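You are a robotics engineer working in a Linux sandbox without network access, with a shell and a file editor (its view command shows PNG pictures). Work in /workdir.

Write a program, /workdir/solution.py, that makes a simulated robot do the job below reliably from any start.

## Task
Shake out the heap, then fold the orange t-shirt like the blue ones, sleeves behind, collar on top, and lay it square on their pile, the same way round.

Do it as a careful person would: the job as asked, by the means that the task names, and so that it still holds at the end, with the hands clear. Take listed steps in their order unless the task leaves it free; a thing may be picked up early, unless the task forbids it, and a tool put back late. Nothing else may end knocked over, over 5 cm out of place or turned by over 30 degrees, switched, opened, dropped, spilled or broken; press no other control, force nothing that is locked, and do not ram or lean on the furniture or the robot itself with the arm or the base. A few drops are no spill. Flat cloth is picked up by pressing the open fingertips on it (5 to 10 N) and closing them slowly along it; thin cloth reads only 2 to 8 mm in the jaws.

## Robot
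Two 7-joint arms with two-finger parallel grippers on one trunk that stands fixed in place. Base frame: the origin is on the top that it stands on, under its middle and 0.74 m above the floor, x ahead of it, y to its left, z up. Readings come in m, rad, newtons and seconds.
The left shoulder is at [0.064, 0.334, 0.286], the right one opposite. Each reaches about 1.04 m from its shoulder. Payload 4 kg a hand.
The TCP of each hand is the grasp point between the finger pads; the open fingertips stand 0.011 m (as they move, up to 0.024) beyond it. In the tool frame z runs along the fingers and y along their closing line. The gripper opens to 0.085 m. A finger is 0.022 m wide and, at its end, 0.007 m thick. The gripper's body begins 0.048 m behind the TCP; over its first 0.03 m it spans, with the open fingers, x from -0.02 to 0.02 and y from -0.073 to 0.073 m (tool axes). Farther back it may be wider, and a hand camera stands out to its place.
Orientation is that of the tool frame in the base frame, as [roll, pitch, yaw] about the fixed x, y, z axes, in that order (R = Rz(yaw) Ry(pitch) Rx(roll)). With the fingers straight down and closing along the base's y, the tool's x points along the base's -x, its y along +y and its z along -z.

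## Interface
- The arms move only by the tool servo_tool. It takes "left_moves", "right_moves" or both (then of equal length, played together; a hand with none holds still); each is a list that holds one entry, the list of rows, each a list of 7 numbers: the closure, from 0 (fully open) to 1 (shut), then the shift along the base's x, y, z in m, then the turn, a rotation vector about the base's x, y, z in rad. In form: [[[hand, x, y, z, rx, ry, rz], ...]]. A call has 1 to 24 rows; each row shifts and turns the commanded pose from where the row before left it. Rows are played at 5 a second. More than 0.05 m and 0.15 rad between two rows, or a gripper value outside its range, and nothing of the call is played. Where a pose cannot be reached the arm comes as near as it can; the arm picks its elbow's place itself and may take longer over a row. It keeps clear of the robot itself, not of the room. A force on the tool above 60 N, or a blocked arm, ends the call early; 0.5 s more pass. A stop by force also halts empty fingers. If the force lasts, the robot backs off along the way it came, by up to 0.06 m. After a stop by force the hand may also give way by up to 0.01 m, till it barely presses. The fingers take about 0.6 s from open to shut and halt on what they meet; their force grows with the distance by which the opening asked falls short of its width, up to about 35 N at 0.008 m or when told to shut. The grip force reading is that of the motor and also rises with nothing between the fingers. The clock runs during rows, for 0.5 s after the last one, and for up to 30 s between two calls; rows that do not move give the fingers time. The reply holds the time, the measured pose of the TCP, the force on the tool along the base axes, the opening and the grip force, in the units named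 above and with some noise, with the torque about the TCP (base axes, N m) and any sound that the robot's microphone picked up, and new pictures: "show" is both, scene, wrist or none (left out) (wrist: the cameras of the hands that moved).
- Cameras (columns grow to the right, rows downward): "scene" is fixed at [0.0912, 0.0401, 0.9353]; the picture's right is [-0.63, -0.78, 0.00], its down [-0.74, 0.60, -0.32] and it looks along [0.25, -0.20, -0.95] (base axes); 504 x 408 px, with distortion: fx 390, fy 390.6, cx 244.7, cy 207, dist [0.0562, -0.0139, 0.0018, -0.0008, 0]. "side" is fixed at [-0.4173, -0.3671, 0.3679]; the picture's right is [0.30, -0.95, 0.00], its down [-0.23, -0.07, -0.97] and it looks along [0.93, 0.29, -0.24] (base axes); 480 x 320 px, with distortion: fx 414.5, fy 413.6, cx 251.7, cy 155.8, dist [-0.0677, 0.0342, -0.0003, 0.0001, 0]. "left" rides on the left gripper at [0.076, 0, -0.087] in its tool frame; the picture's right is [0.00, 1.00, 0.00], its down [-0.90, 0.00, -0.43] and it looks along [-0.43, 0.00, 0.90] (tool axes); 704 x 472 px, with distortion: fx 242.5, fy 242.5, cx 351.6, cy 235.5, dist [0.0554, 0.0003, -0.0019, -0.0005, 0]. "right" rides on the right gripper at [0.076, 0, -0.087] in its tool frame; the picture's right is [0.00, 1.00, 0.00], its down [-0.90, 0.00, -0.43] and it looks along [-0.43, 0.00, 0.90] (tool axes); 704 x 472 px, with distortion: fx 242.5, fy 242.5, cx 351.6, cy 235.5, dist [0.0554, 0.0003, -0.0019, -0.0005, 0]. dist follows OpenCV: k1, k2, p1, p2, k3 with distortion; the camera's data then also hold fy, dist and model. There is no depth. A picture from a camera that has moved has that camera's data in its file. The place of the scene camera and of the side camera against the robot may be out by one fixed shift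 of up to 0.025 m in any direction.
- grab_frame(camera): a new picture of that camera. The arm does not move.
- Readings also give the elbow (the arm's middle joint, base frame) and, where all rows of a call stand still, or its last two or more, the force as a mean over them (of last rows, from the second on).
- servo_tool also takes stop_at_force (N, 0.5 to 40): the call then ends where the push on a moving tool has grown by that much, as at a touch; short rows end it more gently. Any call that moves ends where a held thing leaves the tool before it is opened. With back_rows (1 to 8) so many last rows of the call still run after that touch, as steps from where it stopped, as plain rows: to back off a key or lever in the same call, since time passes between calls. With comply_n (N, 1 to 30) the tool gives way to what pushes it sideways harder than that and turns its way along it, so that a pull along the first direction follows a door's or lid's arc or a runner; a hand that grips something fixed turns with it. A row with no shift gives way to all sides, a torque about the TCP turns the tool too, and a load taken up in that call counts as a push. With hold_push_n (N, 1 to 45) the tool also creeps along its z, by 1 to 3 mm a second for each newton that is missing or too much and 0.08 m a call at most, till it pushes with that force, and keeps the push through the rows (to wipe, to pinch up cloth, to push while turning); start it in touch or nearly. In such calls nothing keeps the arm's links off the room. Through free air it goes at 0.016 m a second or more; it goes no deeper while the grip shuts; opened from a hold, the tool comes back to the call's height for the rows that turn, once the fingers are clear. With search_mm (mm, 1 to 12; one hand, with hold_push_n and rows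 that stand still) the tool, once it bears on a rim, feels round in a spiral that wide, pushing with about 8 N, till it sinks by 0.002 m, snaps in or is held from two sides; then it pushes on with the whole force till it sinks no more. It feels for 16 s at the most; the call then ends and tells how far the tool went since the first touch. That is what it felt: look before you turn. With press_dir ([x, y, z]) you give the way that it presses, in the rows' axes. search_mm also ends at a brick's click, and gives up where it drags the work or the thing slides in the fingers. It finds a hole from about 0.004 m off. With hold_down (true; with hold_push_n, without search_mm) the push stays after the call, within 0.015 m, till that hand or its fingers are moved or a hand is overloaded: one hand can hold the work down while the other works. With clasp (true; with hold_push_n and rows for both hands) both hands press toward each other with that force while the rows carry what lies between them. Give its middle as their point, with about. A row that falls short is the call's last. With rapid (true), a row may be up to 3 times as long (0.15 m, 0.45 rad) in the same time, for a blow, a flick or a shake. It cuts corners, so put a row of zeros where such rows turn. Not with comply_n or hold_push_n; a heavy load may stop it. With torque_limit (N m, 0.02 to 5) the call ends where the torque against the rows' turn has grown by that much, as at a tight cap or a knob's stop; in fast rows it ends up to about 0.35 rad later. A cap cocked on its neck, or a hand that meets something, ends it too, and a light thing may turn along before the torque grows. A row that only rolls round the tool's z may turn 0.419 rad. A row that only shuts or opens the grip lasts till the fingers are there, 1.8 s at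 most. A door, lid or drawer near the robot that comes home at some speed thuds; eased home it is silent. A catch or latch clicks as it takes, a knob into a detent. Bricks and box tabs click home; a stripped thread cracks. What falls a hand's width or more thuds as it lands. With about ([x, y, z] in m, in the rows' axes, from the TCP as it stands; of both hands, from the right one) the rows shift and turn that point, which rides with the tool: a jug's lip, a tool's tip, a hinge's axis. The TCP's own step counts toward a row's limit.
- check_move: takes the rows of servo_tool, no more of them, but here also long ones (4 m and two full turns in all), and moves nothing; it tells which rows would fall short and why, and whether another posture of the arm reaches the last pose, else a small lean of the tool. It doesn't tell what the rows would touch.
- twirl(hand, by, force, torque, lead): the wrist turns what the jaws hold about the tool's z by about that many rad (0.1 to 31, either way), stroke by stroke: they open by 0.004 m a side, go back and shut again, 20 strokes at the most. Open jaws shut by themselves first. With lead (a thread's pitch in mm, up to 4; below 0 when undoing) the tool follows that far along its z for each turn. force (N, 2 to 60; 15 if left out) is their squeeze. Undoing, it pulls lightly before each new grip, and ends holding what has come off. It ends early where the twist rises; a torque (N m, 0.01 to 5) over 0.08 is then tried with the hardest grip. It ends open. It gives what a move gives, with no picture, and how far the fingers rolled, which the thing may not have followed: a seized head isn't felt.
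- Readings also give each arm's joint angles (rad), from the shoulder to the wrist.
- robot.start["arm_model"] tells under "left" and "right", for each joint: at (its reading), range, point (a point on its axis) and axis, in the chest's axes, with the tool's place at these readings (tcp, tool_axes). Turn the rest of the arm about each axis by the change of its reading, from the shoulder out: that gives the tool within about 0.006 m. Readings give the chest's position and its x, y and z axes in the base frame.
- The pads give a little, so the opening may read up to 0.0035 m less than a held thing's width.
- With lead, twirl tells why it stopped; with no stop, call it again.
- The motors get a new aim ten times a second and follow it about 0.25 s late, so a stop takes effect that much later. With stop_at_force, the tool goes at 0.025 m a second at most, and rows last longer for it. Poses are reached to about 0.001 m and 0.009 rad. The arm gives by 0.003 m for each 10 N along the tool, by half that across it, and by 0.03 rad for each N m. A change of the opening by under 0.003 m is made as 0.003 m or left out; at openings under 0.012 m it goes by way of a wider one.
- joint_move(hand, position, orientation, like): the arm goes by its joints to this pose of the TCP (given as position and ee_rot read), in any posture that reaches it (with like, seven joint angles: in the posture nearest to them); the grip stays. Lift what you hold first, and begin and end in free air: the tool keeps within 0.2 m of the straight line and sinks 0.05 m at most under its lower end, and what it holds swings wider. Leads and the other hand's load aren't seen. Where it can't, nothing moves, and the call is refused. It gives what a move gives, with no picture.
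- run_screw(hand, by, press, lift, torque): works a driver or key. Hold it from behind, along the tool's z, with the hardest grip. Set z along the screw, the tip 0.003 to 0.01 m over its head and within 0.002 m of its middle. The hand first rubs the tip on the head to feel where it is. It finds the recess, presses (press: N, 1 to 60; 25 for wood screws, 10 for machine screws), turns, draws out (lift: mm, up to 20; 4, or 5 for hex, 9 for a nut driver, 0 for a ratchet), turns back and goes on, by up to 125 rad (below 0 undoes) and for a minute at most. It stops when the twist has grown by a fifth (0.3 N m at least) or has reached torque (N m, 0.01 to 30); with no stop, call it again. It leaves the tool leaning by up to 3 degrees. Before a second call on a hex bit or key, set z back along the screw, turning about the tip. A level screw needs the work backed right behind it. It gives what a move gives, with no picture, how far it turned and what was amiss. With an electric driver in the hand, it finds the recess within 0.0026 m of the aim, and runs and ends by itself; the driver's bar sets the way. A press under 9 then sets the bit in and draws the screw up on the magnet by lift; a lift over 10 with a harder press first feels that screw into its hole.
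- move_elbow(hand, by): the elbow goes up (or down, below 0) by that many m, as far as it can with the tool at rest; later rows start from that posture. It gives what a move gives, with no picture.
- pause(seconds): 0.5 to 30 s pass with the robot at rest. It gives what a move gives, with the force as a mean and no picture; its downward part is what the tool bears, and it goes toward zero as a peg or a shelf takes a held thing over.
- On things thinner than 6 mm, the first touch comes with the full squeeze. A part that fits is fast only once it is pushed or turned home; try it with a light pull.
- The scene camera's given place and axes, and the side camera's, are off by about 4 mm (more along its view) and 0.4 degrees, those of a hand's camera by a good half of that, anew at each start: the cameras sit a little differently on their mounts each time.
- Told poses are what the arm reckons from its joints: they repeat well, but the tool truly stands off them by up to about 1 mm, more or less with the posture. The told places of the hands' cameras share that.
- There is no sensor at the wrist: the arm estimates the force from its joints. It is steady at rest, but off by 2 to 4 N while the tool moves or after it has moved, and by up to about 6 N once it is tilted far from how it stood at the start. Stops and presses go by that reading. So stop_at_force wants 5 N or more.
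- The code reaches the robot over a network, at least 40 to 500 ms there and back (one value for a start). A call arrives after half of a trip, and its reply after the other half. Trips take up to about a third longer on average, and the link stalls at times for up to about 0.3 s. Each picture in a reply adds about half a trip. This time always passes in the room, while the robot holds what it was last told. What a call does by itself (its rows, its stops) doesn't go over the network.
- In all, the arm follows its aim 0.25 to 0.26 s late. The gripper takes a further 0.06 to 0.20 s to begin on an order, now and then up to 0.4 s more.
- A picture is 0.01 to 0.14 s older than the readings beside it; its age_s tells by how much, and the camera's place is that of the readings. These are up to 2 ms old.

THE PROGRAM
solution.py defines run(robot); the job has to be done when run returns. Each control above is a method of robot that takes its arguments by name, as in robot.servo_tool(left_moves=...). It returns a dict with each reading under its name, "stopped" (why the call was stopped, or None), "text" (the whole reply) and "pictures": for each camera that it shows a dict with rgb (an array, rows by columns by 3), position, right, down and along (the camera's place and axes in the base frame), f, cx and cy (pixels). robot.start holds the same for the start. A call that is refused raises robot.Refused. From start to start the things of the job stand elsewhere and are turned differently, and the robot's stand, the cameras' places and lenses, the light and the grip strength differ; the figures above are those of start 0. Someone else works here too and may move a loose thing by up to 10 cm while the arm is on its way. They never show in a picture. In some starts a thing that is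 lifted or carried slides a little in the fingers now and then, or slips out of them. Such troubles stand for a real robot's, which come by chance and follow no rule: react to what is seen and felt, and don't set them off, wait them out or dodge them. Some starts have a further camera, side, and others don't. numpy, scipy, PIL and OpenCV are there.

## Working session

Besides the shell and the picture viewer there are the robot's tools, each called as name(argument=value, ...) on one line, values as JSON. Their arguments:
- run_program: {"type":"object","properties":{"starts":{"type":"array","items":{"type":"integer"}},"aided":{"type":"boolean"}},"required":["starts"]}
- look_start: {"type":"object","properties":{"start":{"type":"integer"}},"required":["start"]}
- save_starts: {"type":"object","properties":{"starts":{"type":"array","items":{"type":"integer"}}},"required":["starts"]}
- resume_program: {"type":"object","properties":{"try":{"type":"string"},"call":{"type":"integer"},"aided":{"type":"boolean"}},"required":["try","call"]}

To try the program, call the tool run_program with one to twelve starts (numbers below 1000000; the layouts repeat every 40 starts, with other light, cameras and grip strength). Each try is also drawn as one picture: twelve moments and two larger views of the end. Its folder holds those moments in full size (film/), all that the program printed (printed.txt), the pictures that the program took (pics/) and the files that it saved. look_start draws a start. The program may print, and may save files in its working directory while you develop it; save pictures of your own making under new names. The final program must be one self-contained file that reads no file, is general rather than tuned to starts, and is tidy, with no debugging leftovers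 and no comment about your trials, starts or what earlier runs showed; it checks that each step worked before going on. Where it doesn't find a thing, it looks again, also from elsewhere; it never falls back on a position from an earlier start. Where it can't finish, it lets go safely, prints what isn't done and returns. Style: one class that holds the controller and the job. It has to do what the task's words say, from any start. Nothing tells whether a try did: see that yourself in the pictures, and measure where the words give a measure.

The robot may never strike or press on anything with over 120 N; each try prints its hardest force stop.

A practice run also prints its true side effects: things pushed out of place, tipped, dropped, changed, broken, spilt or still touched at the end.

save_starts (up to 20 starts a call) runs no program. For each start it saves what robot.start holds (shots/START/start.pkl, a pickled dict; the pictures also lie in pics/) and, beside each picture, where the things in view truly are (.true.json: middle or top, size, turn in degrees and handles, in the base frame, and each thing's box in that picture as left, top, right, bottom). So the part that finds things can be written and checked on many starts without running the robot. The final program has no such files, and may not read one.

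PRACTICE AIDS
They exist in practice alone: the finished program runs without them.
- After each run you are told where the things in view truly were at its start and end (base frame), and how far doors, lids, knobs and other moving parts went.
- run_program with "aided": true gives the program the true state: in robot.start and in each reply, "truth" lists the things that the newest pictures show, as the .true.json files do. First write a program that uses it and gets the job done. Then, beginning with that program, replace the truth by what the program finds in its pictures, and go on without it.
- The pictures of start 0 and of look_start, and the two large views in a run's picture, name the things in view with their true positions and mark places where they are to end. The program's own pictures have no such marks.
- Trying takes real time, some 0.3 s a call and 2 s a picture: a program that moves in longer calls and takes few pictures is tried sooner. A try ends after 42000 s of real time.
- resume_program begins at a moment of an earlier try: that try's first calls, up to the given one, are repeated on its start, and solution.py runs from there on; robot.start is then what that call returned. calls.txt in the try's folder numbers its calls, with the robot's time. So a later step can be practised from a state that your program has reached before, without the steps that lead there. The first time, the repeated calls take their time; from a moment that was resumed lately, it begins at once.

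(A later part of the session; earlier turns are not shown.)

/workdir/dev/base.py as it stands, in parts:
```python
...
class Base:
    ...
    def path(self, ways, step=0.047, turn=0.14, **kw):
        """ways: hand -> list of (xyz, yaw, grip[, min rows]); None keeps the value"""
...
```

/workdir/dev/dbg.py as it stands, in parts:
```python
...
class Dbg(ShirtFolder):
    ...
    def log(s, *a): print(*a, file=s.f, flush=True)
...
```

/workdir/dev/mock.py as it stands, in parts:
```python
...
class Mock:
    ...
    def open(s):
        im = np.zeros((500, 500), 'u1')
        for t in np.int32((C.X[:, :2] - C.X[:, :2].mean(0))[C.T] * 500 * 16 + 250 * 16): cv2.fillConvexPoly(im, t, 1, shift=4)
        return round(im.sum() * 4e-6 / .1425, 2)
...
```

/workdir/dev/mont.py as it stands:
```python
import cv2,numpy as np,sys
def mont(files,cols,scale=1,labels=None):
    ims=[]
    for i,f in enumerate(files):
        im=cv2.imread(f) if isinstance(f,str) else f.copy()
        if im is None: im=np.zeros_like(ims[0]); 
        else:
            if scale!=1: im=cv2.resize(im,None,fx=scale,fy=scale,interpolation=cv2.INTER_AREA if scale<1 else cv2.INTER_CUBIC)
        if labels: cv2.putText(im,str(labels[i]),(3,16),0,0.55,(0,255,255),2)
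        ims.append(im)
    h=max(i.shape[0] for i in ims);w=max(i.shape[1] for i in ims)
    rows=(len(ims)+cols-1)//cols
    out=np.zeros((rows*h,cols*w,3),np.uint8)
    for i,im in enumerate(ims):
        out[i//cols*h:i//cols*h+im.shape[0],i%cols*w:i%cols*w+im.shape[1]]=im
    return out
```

```bash
cd /workdir; cat dev/sh3.py; python3 dev/sh3.py 012 2001,2004,2007,2012 a; python3 dev/sh3.py 012 2013,2022,2027,2030 b; for s in 2001 2004 2007 2012 2013 2022 2027 2030; do echo == $s; grep -A22 -m1 "   strip" runs/012_start$s/log.txt | grep -E "pile|plan|pinched|stretched|path|hang|mid|down|STACK" | cut -c1-330 | head -16; done
```

```text
"""sh3.py run starts out: one row per stack: flat, sides, hang, mid, end"""
import sys,glob,re; sys.path.insert(0,'/workdir/dev')
from mont import *
def crop(f,N,sc,run,s):
    im=cv2.imread(f); a=im.astype(int); m=((a[...,2]>1.7*a[...,0])&(a[...,2]>110)).astype('u1'); m=cv2.morphologyEx(m,cv2.MORPH_OPEN,np.ones((5,5)))
    if im.shape[:2]==(500,700): m=m*(np.load(f'/workdir/runs/{run}_start{s}/edge.npy')[::-1,::-1]>0).astype('u1')
    n,l,st,c=cv2.connectedComponentsWithStats(m); k=1+np.argmax(st[1:,4]) if n>1 else 0; x,y=st[k,:2]+st[k,2:4]//2
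    im=cv2.copyMakeBorder(im,N,N,N,N,0)[y+N//2:y+N//2+N,x+N//2:x+N//2+N]; im=cv2.resize(im,(sc,sc),interpolation=cv2.INTER_CUBIC)
    cv2.putText(im,s+' '+f.split('/')[-1][1:-4],(3,16),0,.55,(0,255,255),2); return im
if __name__=='__main__':
  run=sys.argv[1]; T=[]
  for s in sys.argv[2].split(','):
    F=sorted(glob.glob(f'/workdir/runs/{run}_start{s}/m*.png'),key=lambda f:int(re.search(r'/m(\d+)',f)[1]))
    for i,f in enumerate(F):
        if f.endswith('_shang.png'):
            nxt=lambda t:next((g for g in F[i:] if g.endswith('_'+t+'.png')),f)
            T+=[crop(g,N,330,run,s) for g,N in ((F[i-1],260),(f,300),(nxt('smid'),220),(nxt('end'),170),(nxt('send'),170))]
  cv2.imwrite(f'/workdir/v/{sys.argv[3]}.png',mont(T,5,1))
== 2001
   pile [0.566 0.054] 143.6 [0.187 0.221] True
   plan 4.3 (0.1s) [[0.427, -0.177], [0.301, -0.217]] {'l': [0.43, -0.18, 0.03, 0.31, 0.11, 0.04], 'r': [0.3, -0.22, 0.02, 3.19, -0.0, -0.0]} 
[329s 3606 #136] pinched l [0.43, -0.178, 0.029] F[1.3, -2.5, 3.4] w0.0043 r [0.302, -0.218, 0.028] F[0.3, -2.0, 12.8] w0.0043
[337s 3841 #139] stretched 0.136 -> 0.136 l [0.541, 0.157, 0.503] F[0.1, -0.3, -2.3] w0.004 r [0.461, 0.048, 0.501] F[-0.5, 1.1, -1.2] w0.002
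   path {'left': [[0.068, 0.082], [0.068, -0.132], [0.068, -0.065], [0.068, -0.001], [0.068, 0.044], [0.068, 0.074]], 'right': [[-0.068, 0.082], [-0.068, -0.132], [-0.068, -0.065], [-0.068, -0.001], [-0.068, 0.044], [-0.068, 0.074]]}
[337s 3859 #142] hang l [0.541, 0.157, 0.503] F[0.1, -0.3, -2.3] w0.004 r [0.461, 0.048, 0.501] F[-0.5, 1.1, -1.2] w0.002
   on pile [[-0.024, 0.069, 0.081], [-0.008, 0.093, 0.089], [0.07, 0.117, 0.383], [-0.07, 0.095, 0.37], [0.0, 0.066, 0.497]] 0.508
[341s 3967 #146] mid l [0.714, 0.03, 0.293] F[1.8, 0.4, -2.0] w0.004 r [0.633, -0.079, 0.292] F[1.7, -0.1, -0.6] w0.002
   on pile [[-0.023, 0.069, 0.05], [0.001, 0.082, 0.066], [0.073, -0.096, 0.171], [-0.072, -0.1, 0.167], [0.0, -0.142, 0.287]] 0.297
[344s 4106 #148] down l [0.546, 0.153, 0.083] F[0.1, 1.5, -2.5] w0.004 r [0.466, 0.044, 0.082] F[2.3, -0.6, 1.5] w0.002
   on pile [[-0.02, 0.085, 0.045], [0.001, 0.089, 0.058], [0.025, 0.03, 0.052], [-0.037, -0.009, 0.054], [-0.004, 0.076, 0.076]] 0.085
   on pile [[-0.023, 0.088, 0.045], [0.0, 0.089, 0.059], [0.024, 0.029, 0.053], [-0.037, -0.011, 0.054], [-0.007, 0.088, 0.063]] 0.085
STACK BAD [[-0.091, -0.085, 0.085, 0.088], [-0.109, -0.106, 0.091, 0.101]]
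   plan 3.9 (6.8s) [[0.57, 0.136], [0.489, 0.027]] {'l': [0.57, 0.14, 0.07, 0.94, 0.07, 0.1], 'r': [0.49, 0.02, 0.07, 0.94, -0.14, -0.19]} ([0.42, -0.19], -30, 1)
== 2004
   pile [0.486 0.013] 130.6 [0.188 0.223] True
   plan 8.4 (0.1s) [[0.432, -0.233], [0.329, -0.317]] {'l': [0.43, -0.23, 0.03, 0.29, 0.11, 0.03], 'r': [0.33, -0.32, 0.02, -2.46, -0.0, -0.0]} 
[480s 5772 #205] pinched l [0.434, -0.235, 0.028] F[-0.1, -1.5, 4.6] w0.0049 r [0.333, -0.318, 0.028] F[2.4, -2.6, 11.9] w0.0067
[487s 6030 #207] stretched 0.136 -> 0.136 l [0.484, 0.117, 0.504] F[-0.7, -2.0, -1.6] w0.0049 r [0.382, 0.029, 0.504] F[-2.2, -2.5, -1.0] w0.0032
   path {'left': [[0.068, 0.08], [0.068, -0.134], [0.068, -0.067], [0.068, 0.001], [0.068, 0.046], [0.068, 0.076]], 'right': [[-0.068, 0.08], [-0.068, -0.134], [-0.068, -0.067], [-0.068, 0.001], [-0.068, 0.046], [-0.068, 0.076]]}
[487s 6046 #210] hang l [0.484, 0.117, 0.504] F[-0.7, -2.0, -1.6] w0.0049 r [0.382, 0.029, 0.504] F[-2.2, -2.5, -1.0] w0.0032
   on pile [[-0.013, 0.085, 0.097], [0.037, 0.101, 0.082], [0.1, 0.102, 0.372], [-0.063, 0.141, 0.38], [0.005, 0.082, 0.484]] 0.499
[490s 6159 #214] mid l [0.623, -0.046, 0.294] F[-0.2, 1.2, -0.2] w0.0049 r [0.52, -0.134, 0.294] F[-2.3, 1.4, 0.2] w0.0032
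   on pile [[-0.003, 0.093, 0.051], [0.045, 0.093, 0.058], [0.101, -0.107, 0.163], [-0.081, -0.099, 0.159], [0.004, -0.137, 0.271]] 0.285
[494s 6274 #216] down l [0.487, 0.114, 0.083] F[0.9, -0.4, 2.4] w0.0049 r [0.384, 0.025, 0.083] F[-0.3, -1.4, 0.7] w0.0032
   on pile [[-0.005, 0.107, 0.049], [0.044, 0.1, 0.043], [0.076, 0.035, 0.062], [-0.058, 0.021, 0.056], [0.005, 0.072, 0.066]] 0.09
   on pile [[-0.004, 0.106, 0.048], [0.043, 0.097, 0.043], [0.079, 0.033, 0.063], [-0.058, 0.019, 0.057], [-0.004, 0.114, 0.043]] 0.092
STACK BAD [[-0.083, -0.077, 0.087, 0.095], [-0.091, -0.086, 0.119, 0.131]]
   plan 8.0 (5.1s) [[0.503, 0.097], [0.4, 0.008]] {'l': [0.51, 0.1, 0.07, 0.71, 0.09, 0.08], 'r': [0.4, 0.0, 0.07, 0.71, -0.18, -0.16]} ([0.38, -0.27], -45, 1)
== 2007
   pile [0.52  0.041] 118.8 [0.184 0.219] True
   plan 2.9 (0.1s) [[0.373, -0.091], [0.251, -0.141]] {'l': [0.38, -0.09, 0.03, 0.39, 0.11, 0.05], 'r': [0.25, -0.14, 0.02, 3.4, -0.0, -0.0]} 
[488s 5852 #188] pinched l [0.375, -0.09, 0.026] F[-0.5, -0.8, 3.4] w0.0038 r [0.251, -0.142, 0.028] F[1.0, -2.3, 9.4] w0.0059
[498s 6157 #191] stretched 0.136 -> 0.136 l [0.536, 0.152, 0.507] F[-0.1, 0.0, -1.3] w0.0035 r [0.417, 0.085, 0.506] F[-0.6, 0.1, -0.9] w0.0024
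   path {'left': [[0.068, 0.089], [0.068, -0.131], [0.068, -0.064], [0.068, -0.001], [0.068, 0.044], [0.068, 0.074]], 'right': [[-0.068, 0.089], [-0.068, -0.131], [-0.068, -0.064], [-0.068, -0.001], [-0.068, 0.044], [-0.068, 0.074]]}
[498s 6204 #194] hang l [0.536, 0.152, 0.507] F[-0.1, 0.0, -1.3] w0.0035 r [0.417, 0.085, 0.506] F[-0.6, 0.1, -0.9] w0.0024
   on pile [[-0.027, 0.105, 0.069], [0.017, 0.11, 0.087], [0.109, 0.105, 0.353], [-0.108, 0.077, 0.327], [0.001, 0.079, 0.496]] 0.508
[504s 6362 #198] mid l [0.642, -0.041, 0.296] F[0.1, 0.9, -0.6] w0.0035 r [0.524, -0.108, 0.296] F[0.4, -0.1, -0.2] w0.0024
   on pile [[-0.041, 0.116, 0.057], [0.031, 0.094, 0.066], [0.111, -0.102, 0.146], [-0.109, -0.121, 0.116], [0.001, -0.142, 0.286]] 0.297
[509s 6498 #200] down l [0.544, 0.138, 0.083] F[-0.4, -0.1, 1.5] w0.0038 r [0.425, 0.072, 0.082] F[-0.7, 0.2, -0.4] w0.0024
   on pile [[-0.041, 0.117, 0.057], [0.025, 0.088, 0.062], [0.085, -0.003, 0.056], [-0.1, -0.021, 0.026], [0.001, 0.073, 0.071]] 0.084
   on pile [[-0.041, 0.118, 0.046], [0.023, 0.092, 0.057], [0.084, -0.006, 0.06], [-0.099, -0.022, 0.025], [-0.0, 0.085, 0.058]] 0.086
STACK BAD [[-0.109, -0.103, 0.098, 0.101], [-0.106, -0.102, 0.107, 0.12]]
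   plan 7.9 (5.6s) [[0.555, 0.119], [0.435, 0.054]] {'l': [0.56, 0.12, 0.07, 0.76, 0.09, 0.08], 'r': [0.44, 0.05, 0.07, 3.38, -0.0, -0.0]} ([0.41, -0.2], -30, 1)
== 2012
   pile [ 0.46  -0.004] 139.3 [0.183 0.222] True
   plan 3.1 (0.1s) [[0.42, -0.208], [0.325, -0.3]] {'l': [0.42, -0.21, 0.03, 0.76, 0.09, 0.08], 'r': [0.32, -0.3, 0.02, -2.38, -0.0, -0.0]} 
[618s 8487 #254] pinched l [0.423, -0.208, 0.029] F[1.5, -1.3, 6.6] w0.0036 r [0.326, -0.3, 0.028] F[3.0, -3.4, 11.3] w0.0044
[626s 8641 #256] stretched 0.136 -> 0.136 l [0.45, 0.095, 0.49] F[-0.4, -1.4, -0.7] w0.0036 r [0.361, -0.01, 0.49] F[0.6, -0.1, 2.0] w0.004
   path {'left': [[0.068, 0.071], [0.068, -0.133], [0.068, -0.066], [0.068, -0.003], [0.068, 0.042], [0.068, 0.072]], 'right': [[-0.068, 0.071], [-0.068, -0.133], [-0.068, -0.066], [-0.068, -0.003], [-0.068, 0.042], [-0.068, 0.072]]}
[626s 8659 #259] hang l [0.45, 0.095, 0.49] F[-0.4, -1.4, -0.7] w0.0036 r [0.361, -0.01, 0.49] F[0.6, -0.1, 2.0] w0.004
   on pile [[0.017, 0.093, 0.094], [0.058, 0.116, 0.073], [0.021, 0.127, 0.376], [-0.012, 0.123, 0.414], [-0.013, 0.072, 0.492]] 0.495
[630s 8750 #263] mid l [0.605, -0.039, 0.28] F[0.1, -0.8, -1.1] w0.0036 r [0.516, -0.142, 0.28] F[0.5, -1.4, 0.4] w0.004
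   on pile [[-0.001, 0.108, 0.058], [0.058, 0.098, 0.068], [-0.001, -0.084, 0.17], [-0.04, -0.078, 0.192], [-0.013, -0.134, 0.272]] 0.28
[634s 8838 #265] down l [0.45, 0.096, 0.083] F[1.4, -1.7, 2.2] w0.0036 r [0.36, -0.009, 0.082] F[0.5, -1.4, 2.1] w0.004
   on pile [[0.003, 0.113, 0.053], [0.068, 0.094, 0.063], [0.029, 0.008, 0.058], [-0.023, 0.057, 0.059], [-0.013, 0.072, 0.081]] 0.091
   on pile [[0.005, 0.112, 0.052], [0.072, 0.103, 0.052], [0.029, 0.007, 0.058], [-0.023, 0.055, 0.062], [-0.011, 0.1, 0.069]] 0.085
STACK BAD [[-0.085, -0.08, 0.112, 0.122], [-0.093, -0.088, 0.11, 0.116]]
== 2013
   pile [0.332 0.245] -160.4 [0.184 0.222] True
   plan 2.5 (0.3s) [[0.434, -0.209], [0.339, -0.309]] {'l': [0.44, -0.21, 0.03, 0.81, 0.08, 0.09], 'r': [0.34, -0.31, 0.02, -2.33, -0.0, -0.0]} 
[341s 3462 #139] pinched l [0.437, -0.208, 0.029] F[1.0, -0.4, 3.6] w0.004 r [0.342, -0.31, 0.028] F[2.3, -0.1, 10.6] w0.0052
[350s 3783 #142] stretched 0.142 -> 0.142 l [0.231, 0.283, 0.503] F[-0.2, 0.5, -1.1] w0.004 r [0.278, 0.149, 0.503] F[-0.9, -0.1, -1.5] w0.002
   path {'left': [[0.071, 0.083], [0.071, -0.133], [0.071, -0.066], [0.071, -0.001], [0.071, 0.044], [0.071, 0.074]], 'right': [[-0.071, 0.083], [-0.071, -0.133], [-0.071, -0.066], [-0.071, -0.001], [-0.071, 0.044], [-0.071, 0.074]]}
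[350s 3809 #145] hang l [0.231, 0.283, 0.503] F[-0.2, 0.5, -1.1] w0.004 r [0.278, 0.149, 0.503] F[-0.9, -0.1, -1.5] w0.002
   on pile [[-0.056, 0.099, 0.053], [0.067, 0.125, 0.086], [0.056, 0.13, 0.358], [-0.044, 0.075, 0.306], [0.005, 0.088, 0.481]] 0.503
[355s 3952 #149] mid l [0.433, 0.356, 0.293] F[-1.0, 0.5, -1.0] w0.004 r [0.481, 0.222, 0.292] F[-0.4, -0.4, -0.8] w0.002
   on pile [[-0.05, 0.093, 0.043], [0.072, 0.121, 0.04], [0.052, -0.065, 0.158], [-0.035, -0.13, 0.1], [0.0, -0.126, 0.27]] 0.288
[358s 4063 #151] down l [0.238, 0.286, 0.082] F[0.9, 0.7, 1.2] w0.004 r [0.286, 0.153, 0.081] F[-1.3, -0.8, 0.2] w0.002
   on pile [[-0.05, 0.093, 0.044], [0.076, 0.126, 0.041], [0.054, 0.02, 0.049], [-0.064, -0.104, 0.064], [0.005, 0.084, 0.066]] 0.089
   on pile [[-0.05, 0.094, 0.044], [0.077, 0.123, 0.034], [0.054, 0.018, 0.05], [-0.064, -0.106, 0.06], [0.004, 0.087, 0.067]] 0.089
STACK BAD [[-0.117, -0.108, 0.116, 0.123], [-0.115, -0.103, 0.108, 0.12]]
   plan 9.6 (6.8s) [[0.26, 0.291], [0.306, 0.163]] {'l': [0.26, 0.29, 0.07, 2.04, 0.11, -0.21], 'r': [0.31, 0.16, 0.07, -1.36, 0.05, -0.23]} ([0.42, -0.24], -30, 1)
    stopped: stopped in row 3 (left hand): the force on the tool changed by as much as was asked; the c [[-0.5, -0.2, 4.4], [-1.8, -0.6, 1.7]]
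== 2022
   pile [0.472 0.018] 160.8 [0.185 0.222] True
   plan 2.1 (0.1s) [[0.405, -0.178], [0.318, -0.277]] {'l': [0.41, -0.18, 0.03, 0.85, 0.08, 0.09], 'r': [0.32, -0.28, 0.02, -2.29, -0.0, -0.0]} 
[463s 7420 #185] pinched l [0.407, -0.177, 0.028] F[1.1, -2.2, 6.1] w0.0036 r [0.32, -0.278, 0.028] F[2.5, -1.3, 9.5] w0.0044
[473s 7693 #188] stretched 0.136 -> 0.136 l [0.428, 0.105, 0.488] F[-0.4, -0.2, -0.5] w0.0036 r [0.384, -0.024, 0.488] F[0.2, 0.0, 0.6] w0.002
   path {'left': [[0.068, 0.069], [0.068, -0.133], [0.068, -0.066], [0.068, -0.002], [0.068, 0.043], [0.068, 0.073]], 'right': [[-0.068, 0.069], [-0.068, -0.133], [-0.068, -0.066], [-0.068, -0.002], [-0.068, 0.043], [-0.068, 0.073]]}
[473s 7729 #191] hang l [0.428, 0.105, 0.488] F[-0.4, -0.2, -0.5] w0.0036 r [0.384, -0.024, 0.488] F[0.2, 0.0, 0.6] w0.002
   on pile [[-0.075, 0.054, 0.045], [0.01, 0.086, 0.073], [0.062, 0.105, 0.353], [-0.057, 0.119, 0.291], [0.003, 0.059, 0.462]] 0.485
[478s 7877 #195] mid l [0.62, 0.039, 0.277] F[0.3, 0.0, 0.3] w0.0036 r [0.575, -0.09, 0.278] F[-0.1, -0.1, -0.4] w0.002
   on pile [[-0.072, 0.052, 0.043], [0.017, 0.106, 0.053], [0.065, -0.083, 0.148], [-0.084, -0.063, 0.09], [0.003, -0.143, 0.252]] 0.275
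[483s 7999 #197] down l [0.426, 0.106, 0.083] F[2.6, -1.8, 2.9] w0.0036 r [0.38, -0.022, 0.083] F[2.2, 0.6, 2.5] w0.002
   on pile [[-0.072, 0.053, 0.042], [0.017, 0.111, 0.044], [0.036, 0.002, 0.056], [-0.09, -0.064, 0.014], [-0.0, 0.057, 0.067]] 0.08
   on pile [[-0.073, 0.075, 0.043], [0.02, 0.118, 0.042], [0.031, 0.011, 0.055], [-0.094, -0.044, 0.003], [0.008, 0.116, 0.058]] 0.08
STACK BAD [[-0.119, -0.109, 0.09, 0.097], [-0.09, -0.077, 0.126, 0.137]]
== 2027
   pile [0.557 0.075] 146.3 [0.185 0.214] True
   plan 12.8 (0.5s) [[0.421, -0.192], [0.295, -0.234]] {'l': [0.42, -0.19, 0.03, 0.32, 0.11, 0.04], 'r': [0.29, -0.23, 0.02, 3.2, -0.0, -0.0]} 
[461s 5529 #199] pinched l [0.425, -0.193, 0.028] F[0.6, -4.0, 5.6] w0.0052 r [0.295, -0.234, 0.028] F[1.0, -2.7, 11.4] w0.004
[470s 5791 #202] stretched 0.137 -> 0.137 l [0.514, 0.186, 0.507] F[-1.3, 0.1, 1.3] w0.0032 r [0.439, 0.073, 0.509] F[-0.2, -0.2, 0.9] w0.002
   path {'left': [[0.068, 0.096], [0.068, -0.129], [0.068, -0.062], [0.068, -0.001], [0.068, 0.044], [0.068, 0.074]], 'right': [[-0.068, 0.096], [-0.068, -0.129], [-0.068, -0.062], [-0.068, -0.001], [-0.068, 0.044], [-0.068, 0.074]]}
[470s 5806 #205] hang l [0.514, 0.186, 0.507] F[-1.3, 0.1, 1.3] w0.0032 r [0.439, 0.073, 0.509] F[-0.2, -0.2, 0.9] w0.002
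   on pile [[-0.051, 0.052, 0.088], [0.017, 0.125, 0.093], [0.017, 0.148, 0.406], [-0.085, 0.087, 0.352], [-0.0, 0.082, 0.507]] 0.509
[473s 5932 #209] mid l [0.702, 0.06, 0.298] F[-1.4, -1.2, -0.2] w0.0032 r [0.627, -0.053, 0.299] F[0.2, 1.2, 0.9] w0.002
   on pile [[-0.045, 0.057, 0.045], [0.055, 0.1, 0.055], [0.017, -0.095, 0.189], [-0.085, -0.144, 0.144], [0.004, -0.145, 0.298]] 0.301
[476s 6086 #211] down l [0.534, 0.174, 0.082] F[1.0, -1.7, 4.9] w0.0032 r [0.458, 0.06, 0.083] F[0.9, 0.3, 2.8] w0.002
   on pile [[-0.041, 0.058, 0.043], [0.054, 0.098, 0.055], [0.01, 0.029, 0.059], [-0.073, -0.004, 0.056], [-0.001, 0.057, 0.074]] 0.098
   on pile [[-0.04, 0.059, 0.043], [0.053, 0.1, 0.05], [0.011, 0.028, 0.06], [-0.072, -0.006, 0.056], [-0.006, 0.105, 0.046]] 0.096
STACK OK [[-0.103, -0.096, 0.087, 0.092], [-0.111, -0.103, 0.111, 0.12]]
   plan 9.2 (4.9s) [[0.552, 0.16], [0.476, 0.047]] {'l': [0.55, 0.17, 0.07, 1.37, 0.05, 0.24], 'r': [0.47, 0.05, 0.07, 0.59, -0.1, -0.07]} ([0.44, -0.19], -30, 1)
== 2030
   pile [0.43  0.311] 163.9 [0.185 0.22 ] True
   plan 2.2 (0.2s) [[0.502, -0.043], [0.457, -0.172]] {'l': [0.5, -0.04, 0.03, 1.23, 0.04, 0.11], 'r': [0.45, -0.18, 0.03, 1.23, -0.08, -0.23]} 
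[400s 4462 #156] pinched l [0.505, -0.041, 0.028] F[1.2, -1.1, 1.4] w0.0056 r [0.448, -0.174, 0.03] F[2.3, -0.7, 8.6] w0.0036
[411s 4840 #160] stretched 0.141 -> 0.141 l [0.378, 0.4, 0.493] F[-1.0, -1.7, -4.0] w0.0053 r [0.339, 0.265, 0.493] F[-0.2, 1.1, -1.0] w0.0036
   path {'left': [[0.071, 0.075], [0.071, -0.132], [0.071, -0.065], [0.071, -0.002], [0.071, 0.043], [0.071, 0.073]], 'right': [[-0.071, 0.075], [-0.071, -0.132], [-0.071, -0.065], [-0.071, -0.002], [-0.071, 0.043], [-0.071, 0.073]]}
[411s 4889 #163] hang l [0.378, 0.4, 0.493] F[-1.0, -1.7, -4.0] w0.0053 r [0.339, 0.265, 0.493] F[-0.2, 1.1, -1.0] w0.0036
   on pile [[0.02, 0.087, 0.091], [0.021, 0.091, 0.084], [0.07, 0.119, 0.38], [-0.089, 0.099, 0.39], [0.008, 0.053, 0.468]] 0.488
[417s 5062 #167] mid l [0.576, 0.344, 0.283] F[-1.1, -2.2, -2.6] w0.0053 r [0.537, 0.208, 0.282] F[0.8, -0.2, -1.4] w0.0036
   on pile [[-0.003, 0.094, 0.062], [0.019, 0.095, 0.052], [0.069, -0.083, 0.171], [-0.102, -0.112, 0.178], [0.007, -0.151, 0.265]] 0.28
[422s 5254 #169] down l [0.379, 0.401, 0.084] F[0.4, -1.5, 0.8] w0.0056 r [0.341, 0.266, 0.082] F[1.2, 0.4, 1.5] w0.0036
   on pile [[-0.01, 0.095, 0.064], [0.016, 0.1, 0.057], [0.046, 0.03, 0.049], [-0.076, 0.04, 0.047], [0.0, 0.063, 0.083]] 0.086
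   on pile [[-0.008, 0.095, 0.061], [0.016, 0.098, 0.05], [0.045, 0.03, 0.052], [-0.075, 0.039, 0.053], [0.002, 0.102, 0.065]] 0.083
STACK OK [[-0.088, -0.081, 0.09, 0.093], [-0.099, -0.095, 0.107, 0.114]]
   plan 3.3 (4.3s) [[0.399, 0.39], [0.361, 0.26]] {'l': [0.4, 0.39, 0.07, 1.42, 0.02, 0.12], 'r': [0.36, 0.25, 0.07, 1.42, -0.04, -0.24]} ([0.47, -0.19], -22, 1)
```

View /workdir/v/a.png

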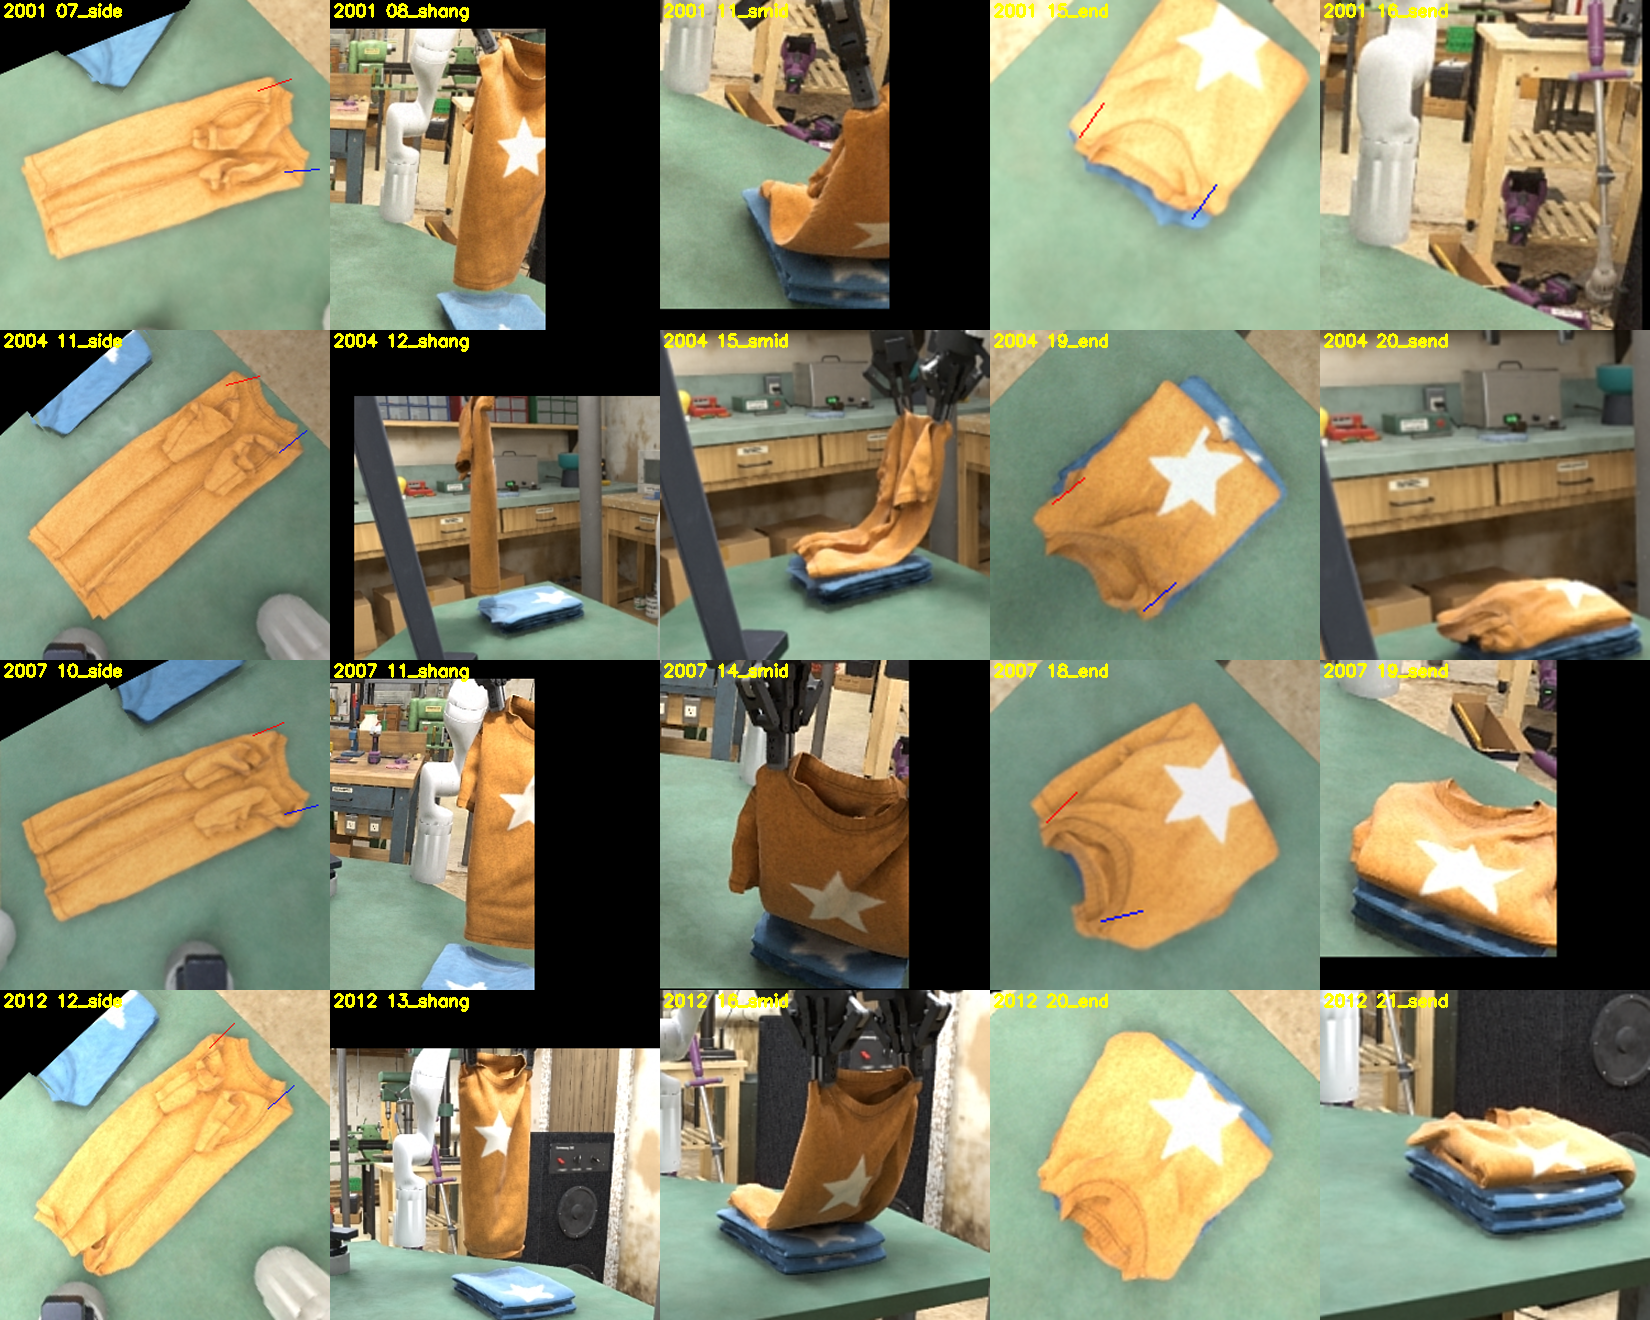

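View /workdir/v/b.png

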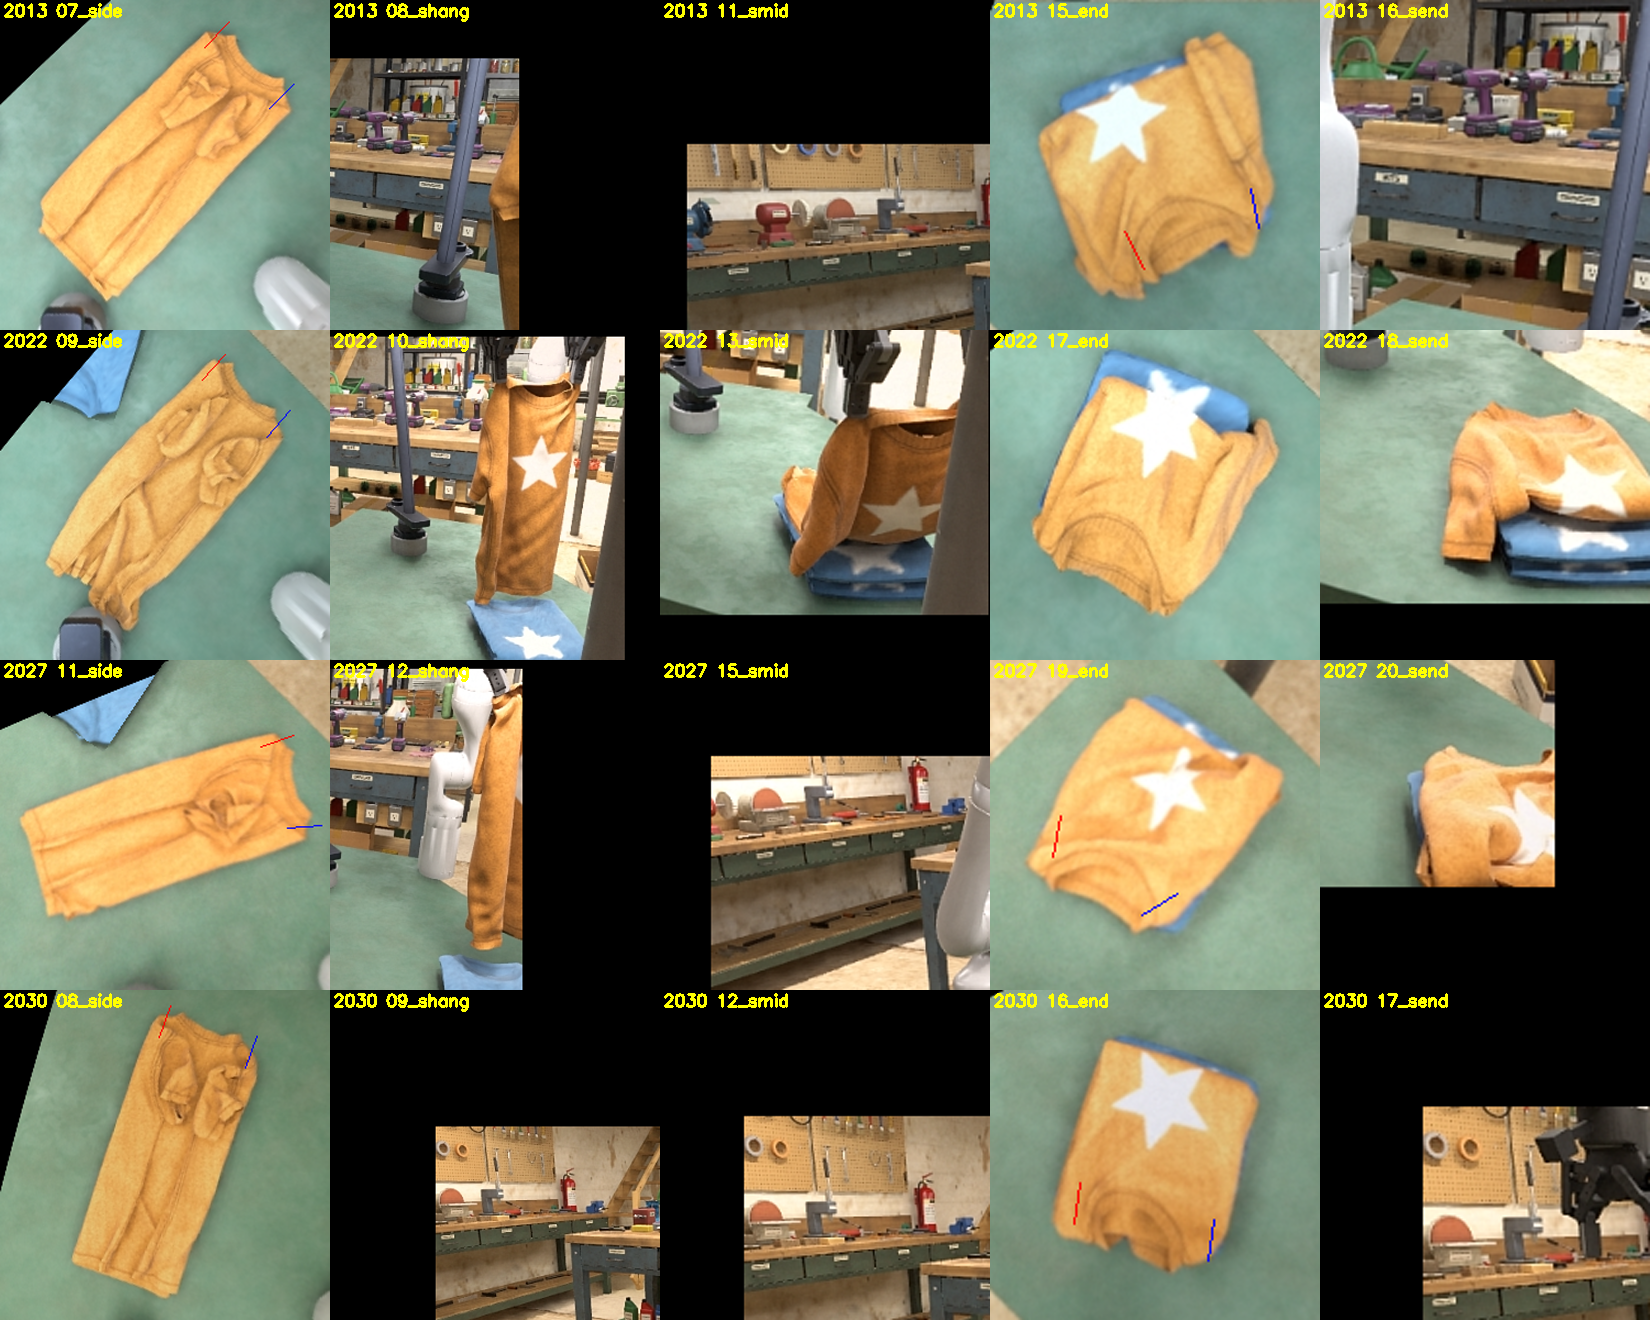

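```bash
cd /workdir; cat > dev/sh5.py <<'E'
"""sh5.py run/start,... : top of strip upright + wrist views at hang"""
import sys,glob,re; sys.path.insert(0,'/workdir/dev')
from mont import *
T=[]
for rs in sys.argv[1].split(','):
    run,s=rs.split('/'); d=f'/workdir/runs/{run}_start{s}'
    F=sorted(glob.glob(d+'/m*.png'),key=lambda f:int(re.search(r'/m(\d+)',f)[1]))
    S=[l for l in open(d+'/log.txt') if l.startswith('   strip') and float(l.split(']')[1].split()[1])>=.9]
    for l,i in zip(S,[i for i,f in enumerate(F) if f.endswith('_shang.png')]):
        hem=np.array(l.split('[')[1].split(']')[0].split(),float); th=np.radians(float(l.split(']')[1].split()[0])); a=np.array([np.cos(th),np.sin(th)]); r=np.array([a[1],-a[0]])
        u,v=np.meshgrid(np.linspace(-.12,.12,400),np.linspace(.46,.22,400)); P=hem+u[...,None]*r+v[...,None]*a
        im=cv2.remap(cv2.imread(F[i-1]),(699-(P[...,1]+.7)/.002).astype('f4'),(499-(P[...,0]+.2)/.002).astype('f4'),cv2.INTER_CUBIC)
        cv2.putText(im,rs,(3,16),0,.6,(0,255,255),2); T.append(im)
        if len(sys.argv)>2:
            for k in (1,2): T.append(cv2.resize(cv2.imread(F[i+k])[72:472,100:604],(400,400)))
cv2.imwrite('/workdir/v/a.png',mont(T,4 if len(sys.argv)<3 else 3,1))
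E
python3 dev/sh5.py 012/2001,012/2004,012/2007,012/2012,012/2013,012/2022,012/2027,012/2030,011/1010,011/1019,011/1015,011/1027
```

```text
(no output)
```

View /workdir/v/a.png

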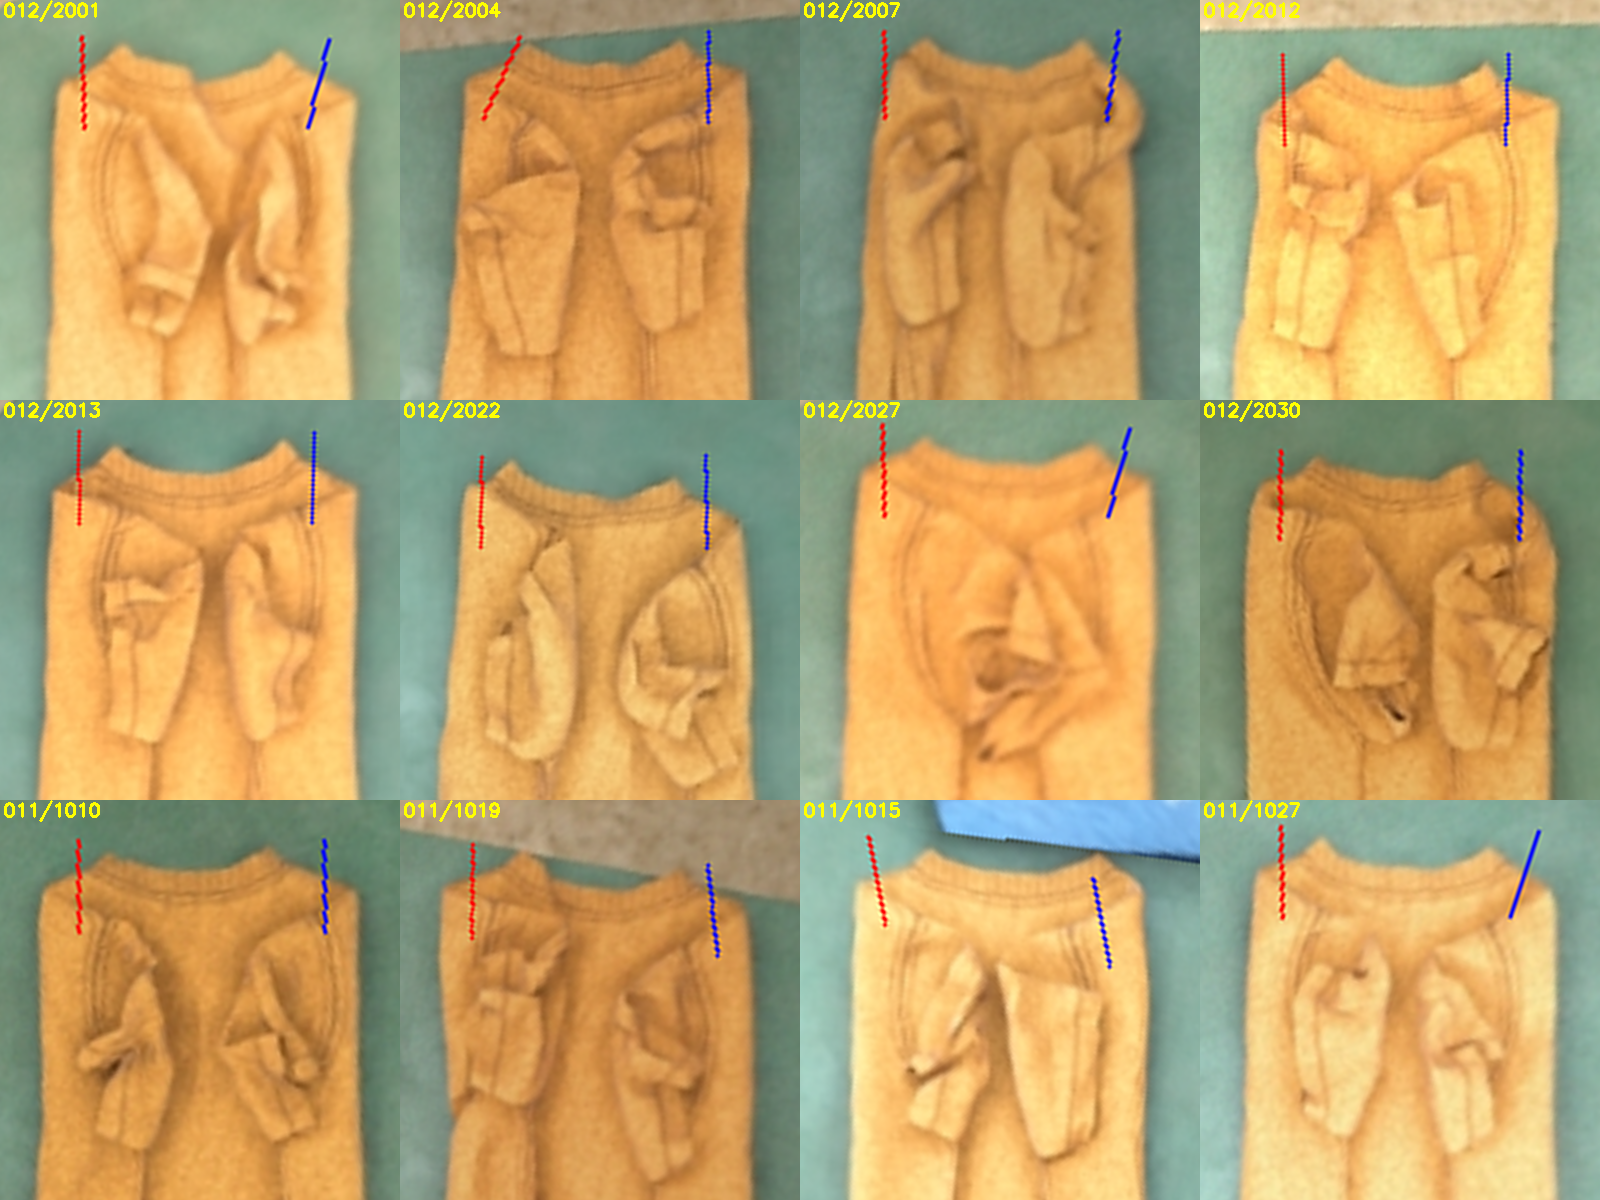

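```bash
cd /workdir; python3 dev/sh2.py 012 '_back|_flat' a all 0.72 8 wrap; python3 dev/sh2.py 012 '_(rope|flap|diam|sleeves|swap|flat)' b 2018,2020,2029 0.55 11 wrap
```

```text
(no output)
```

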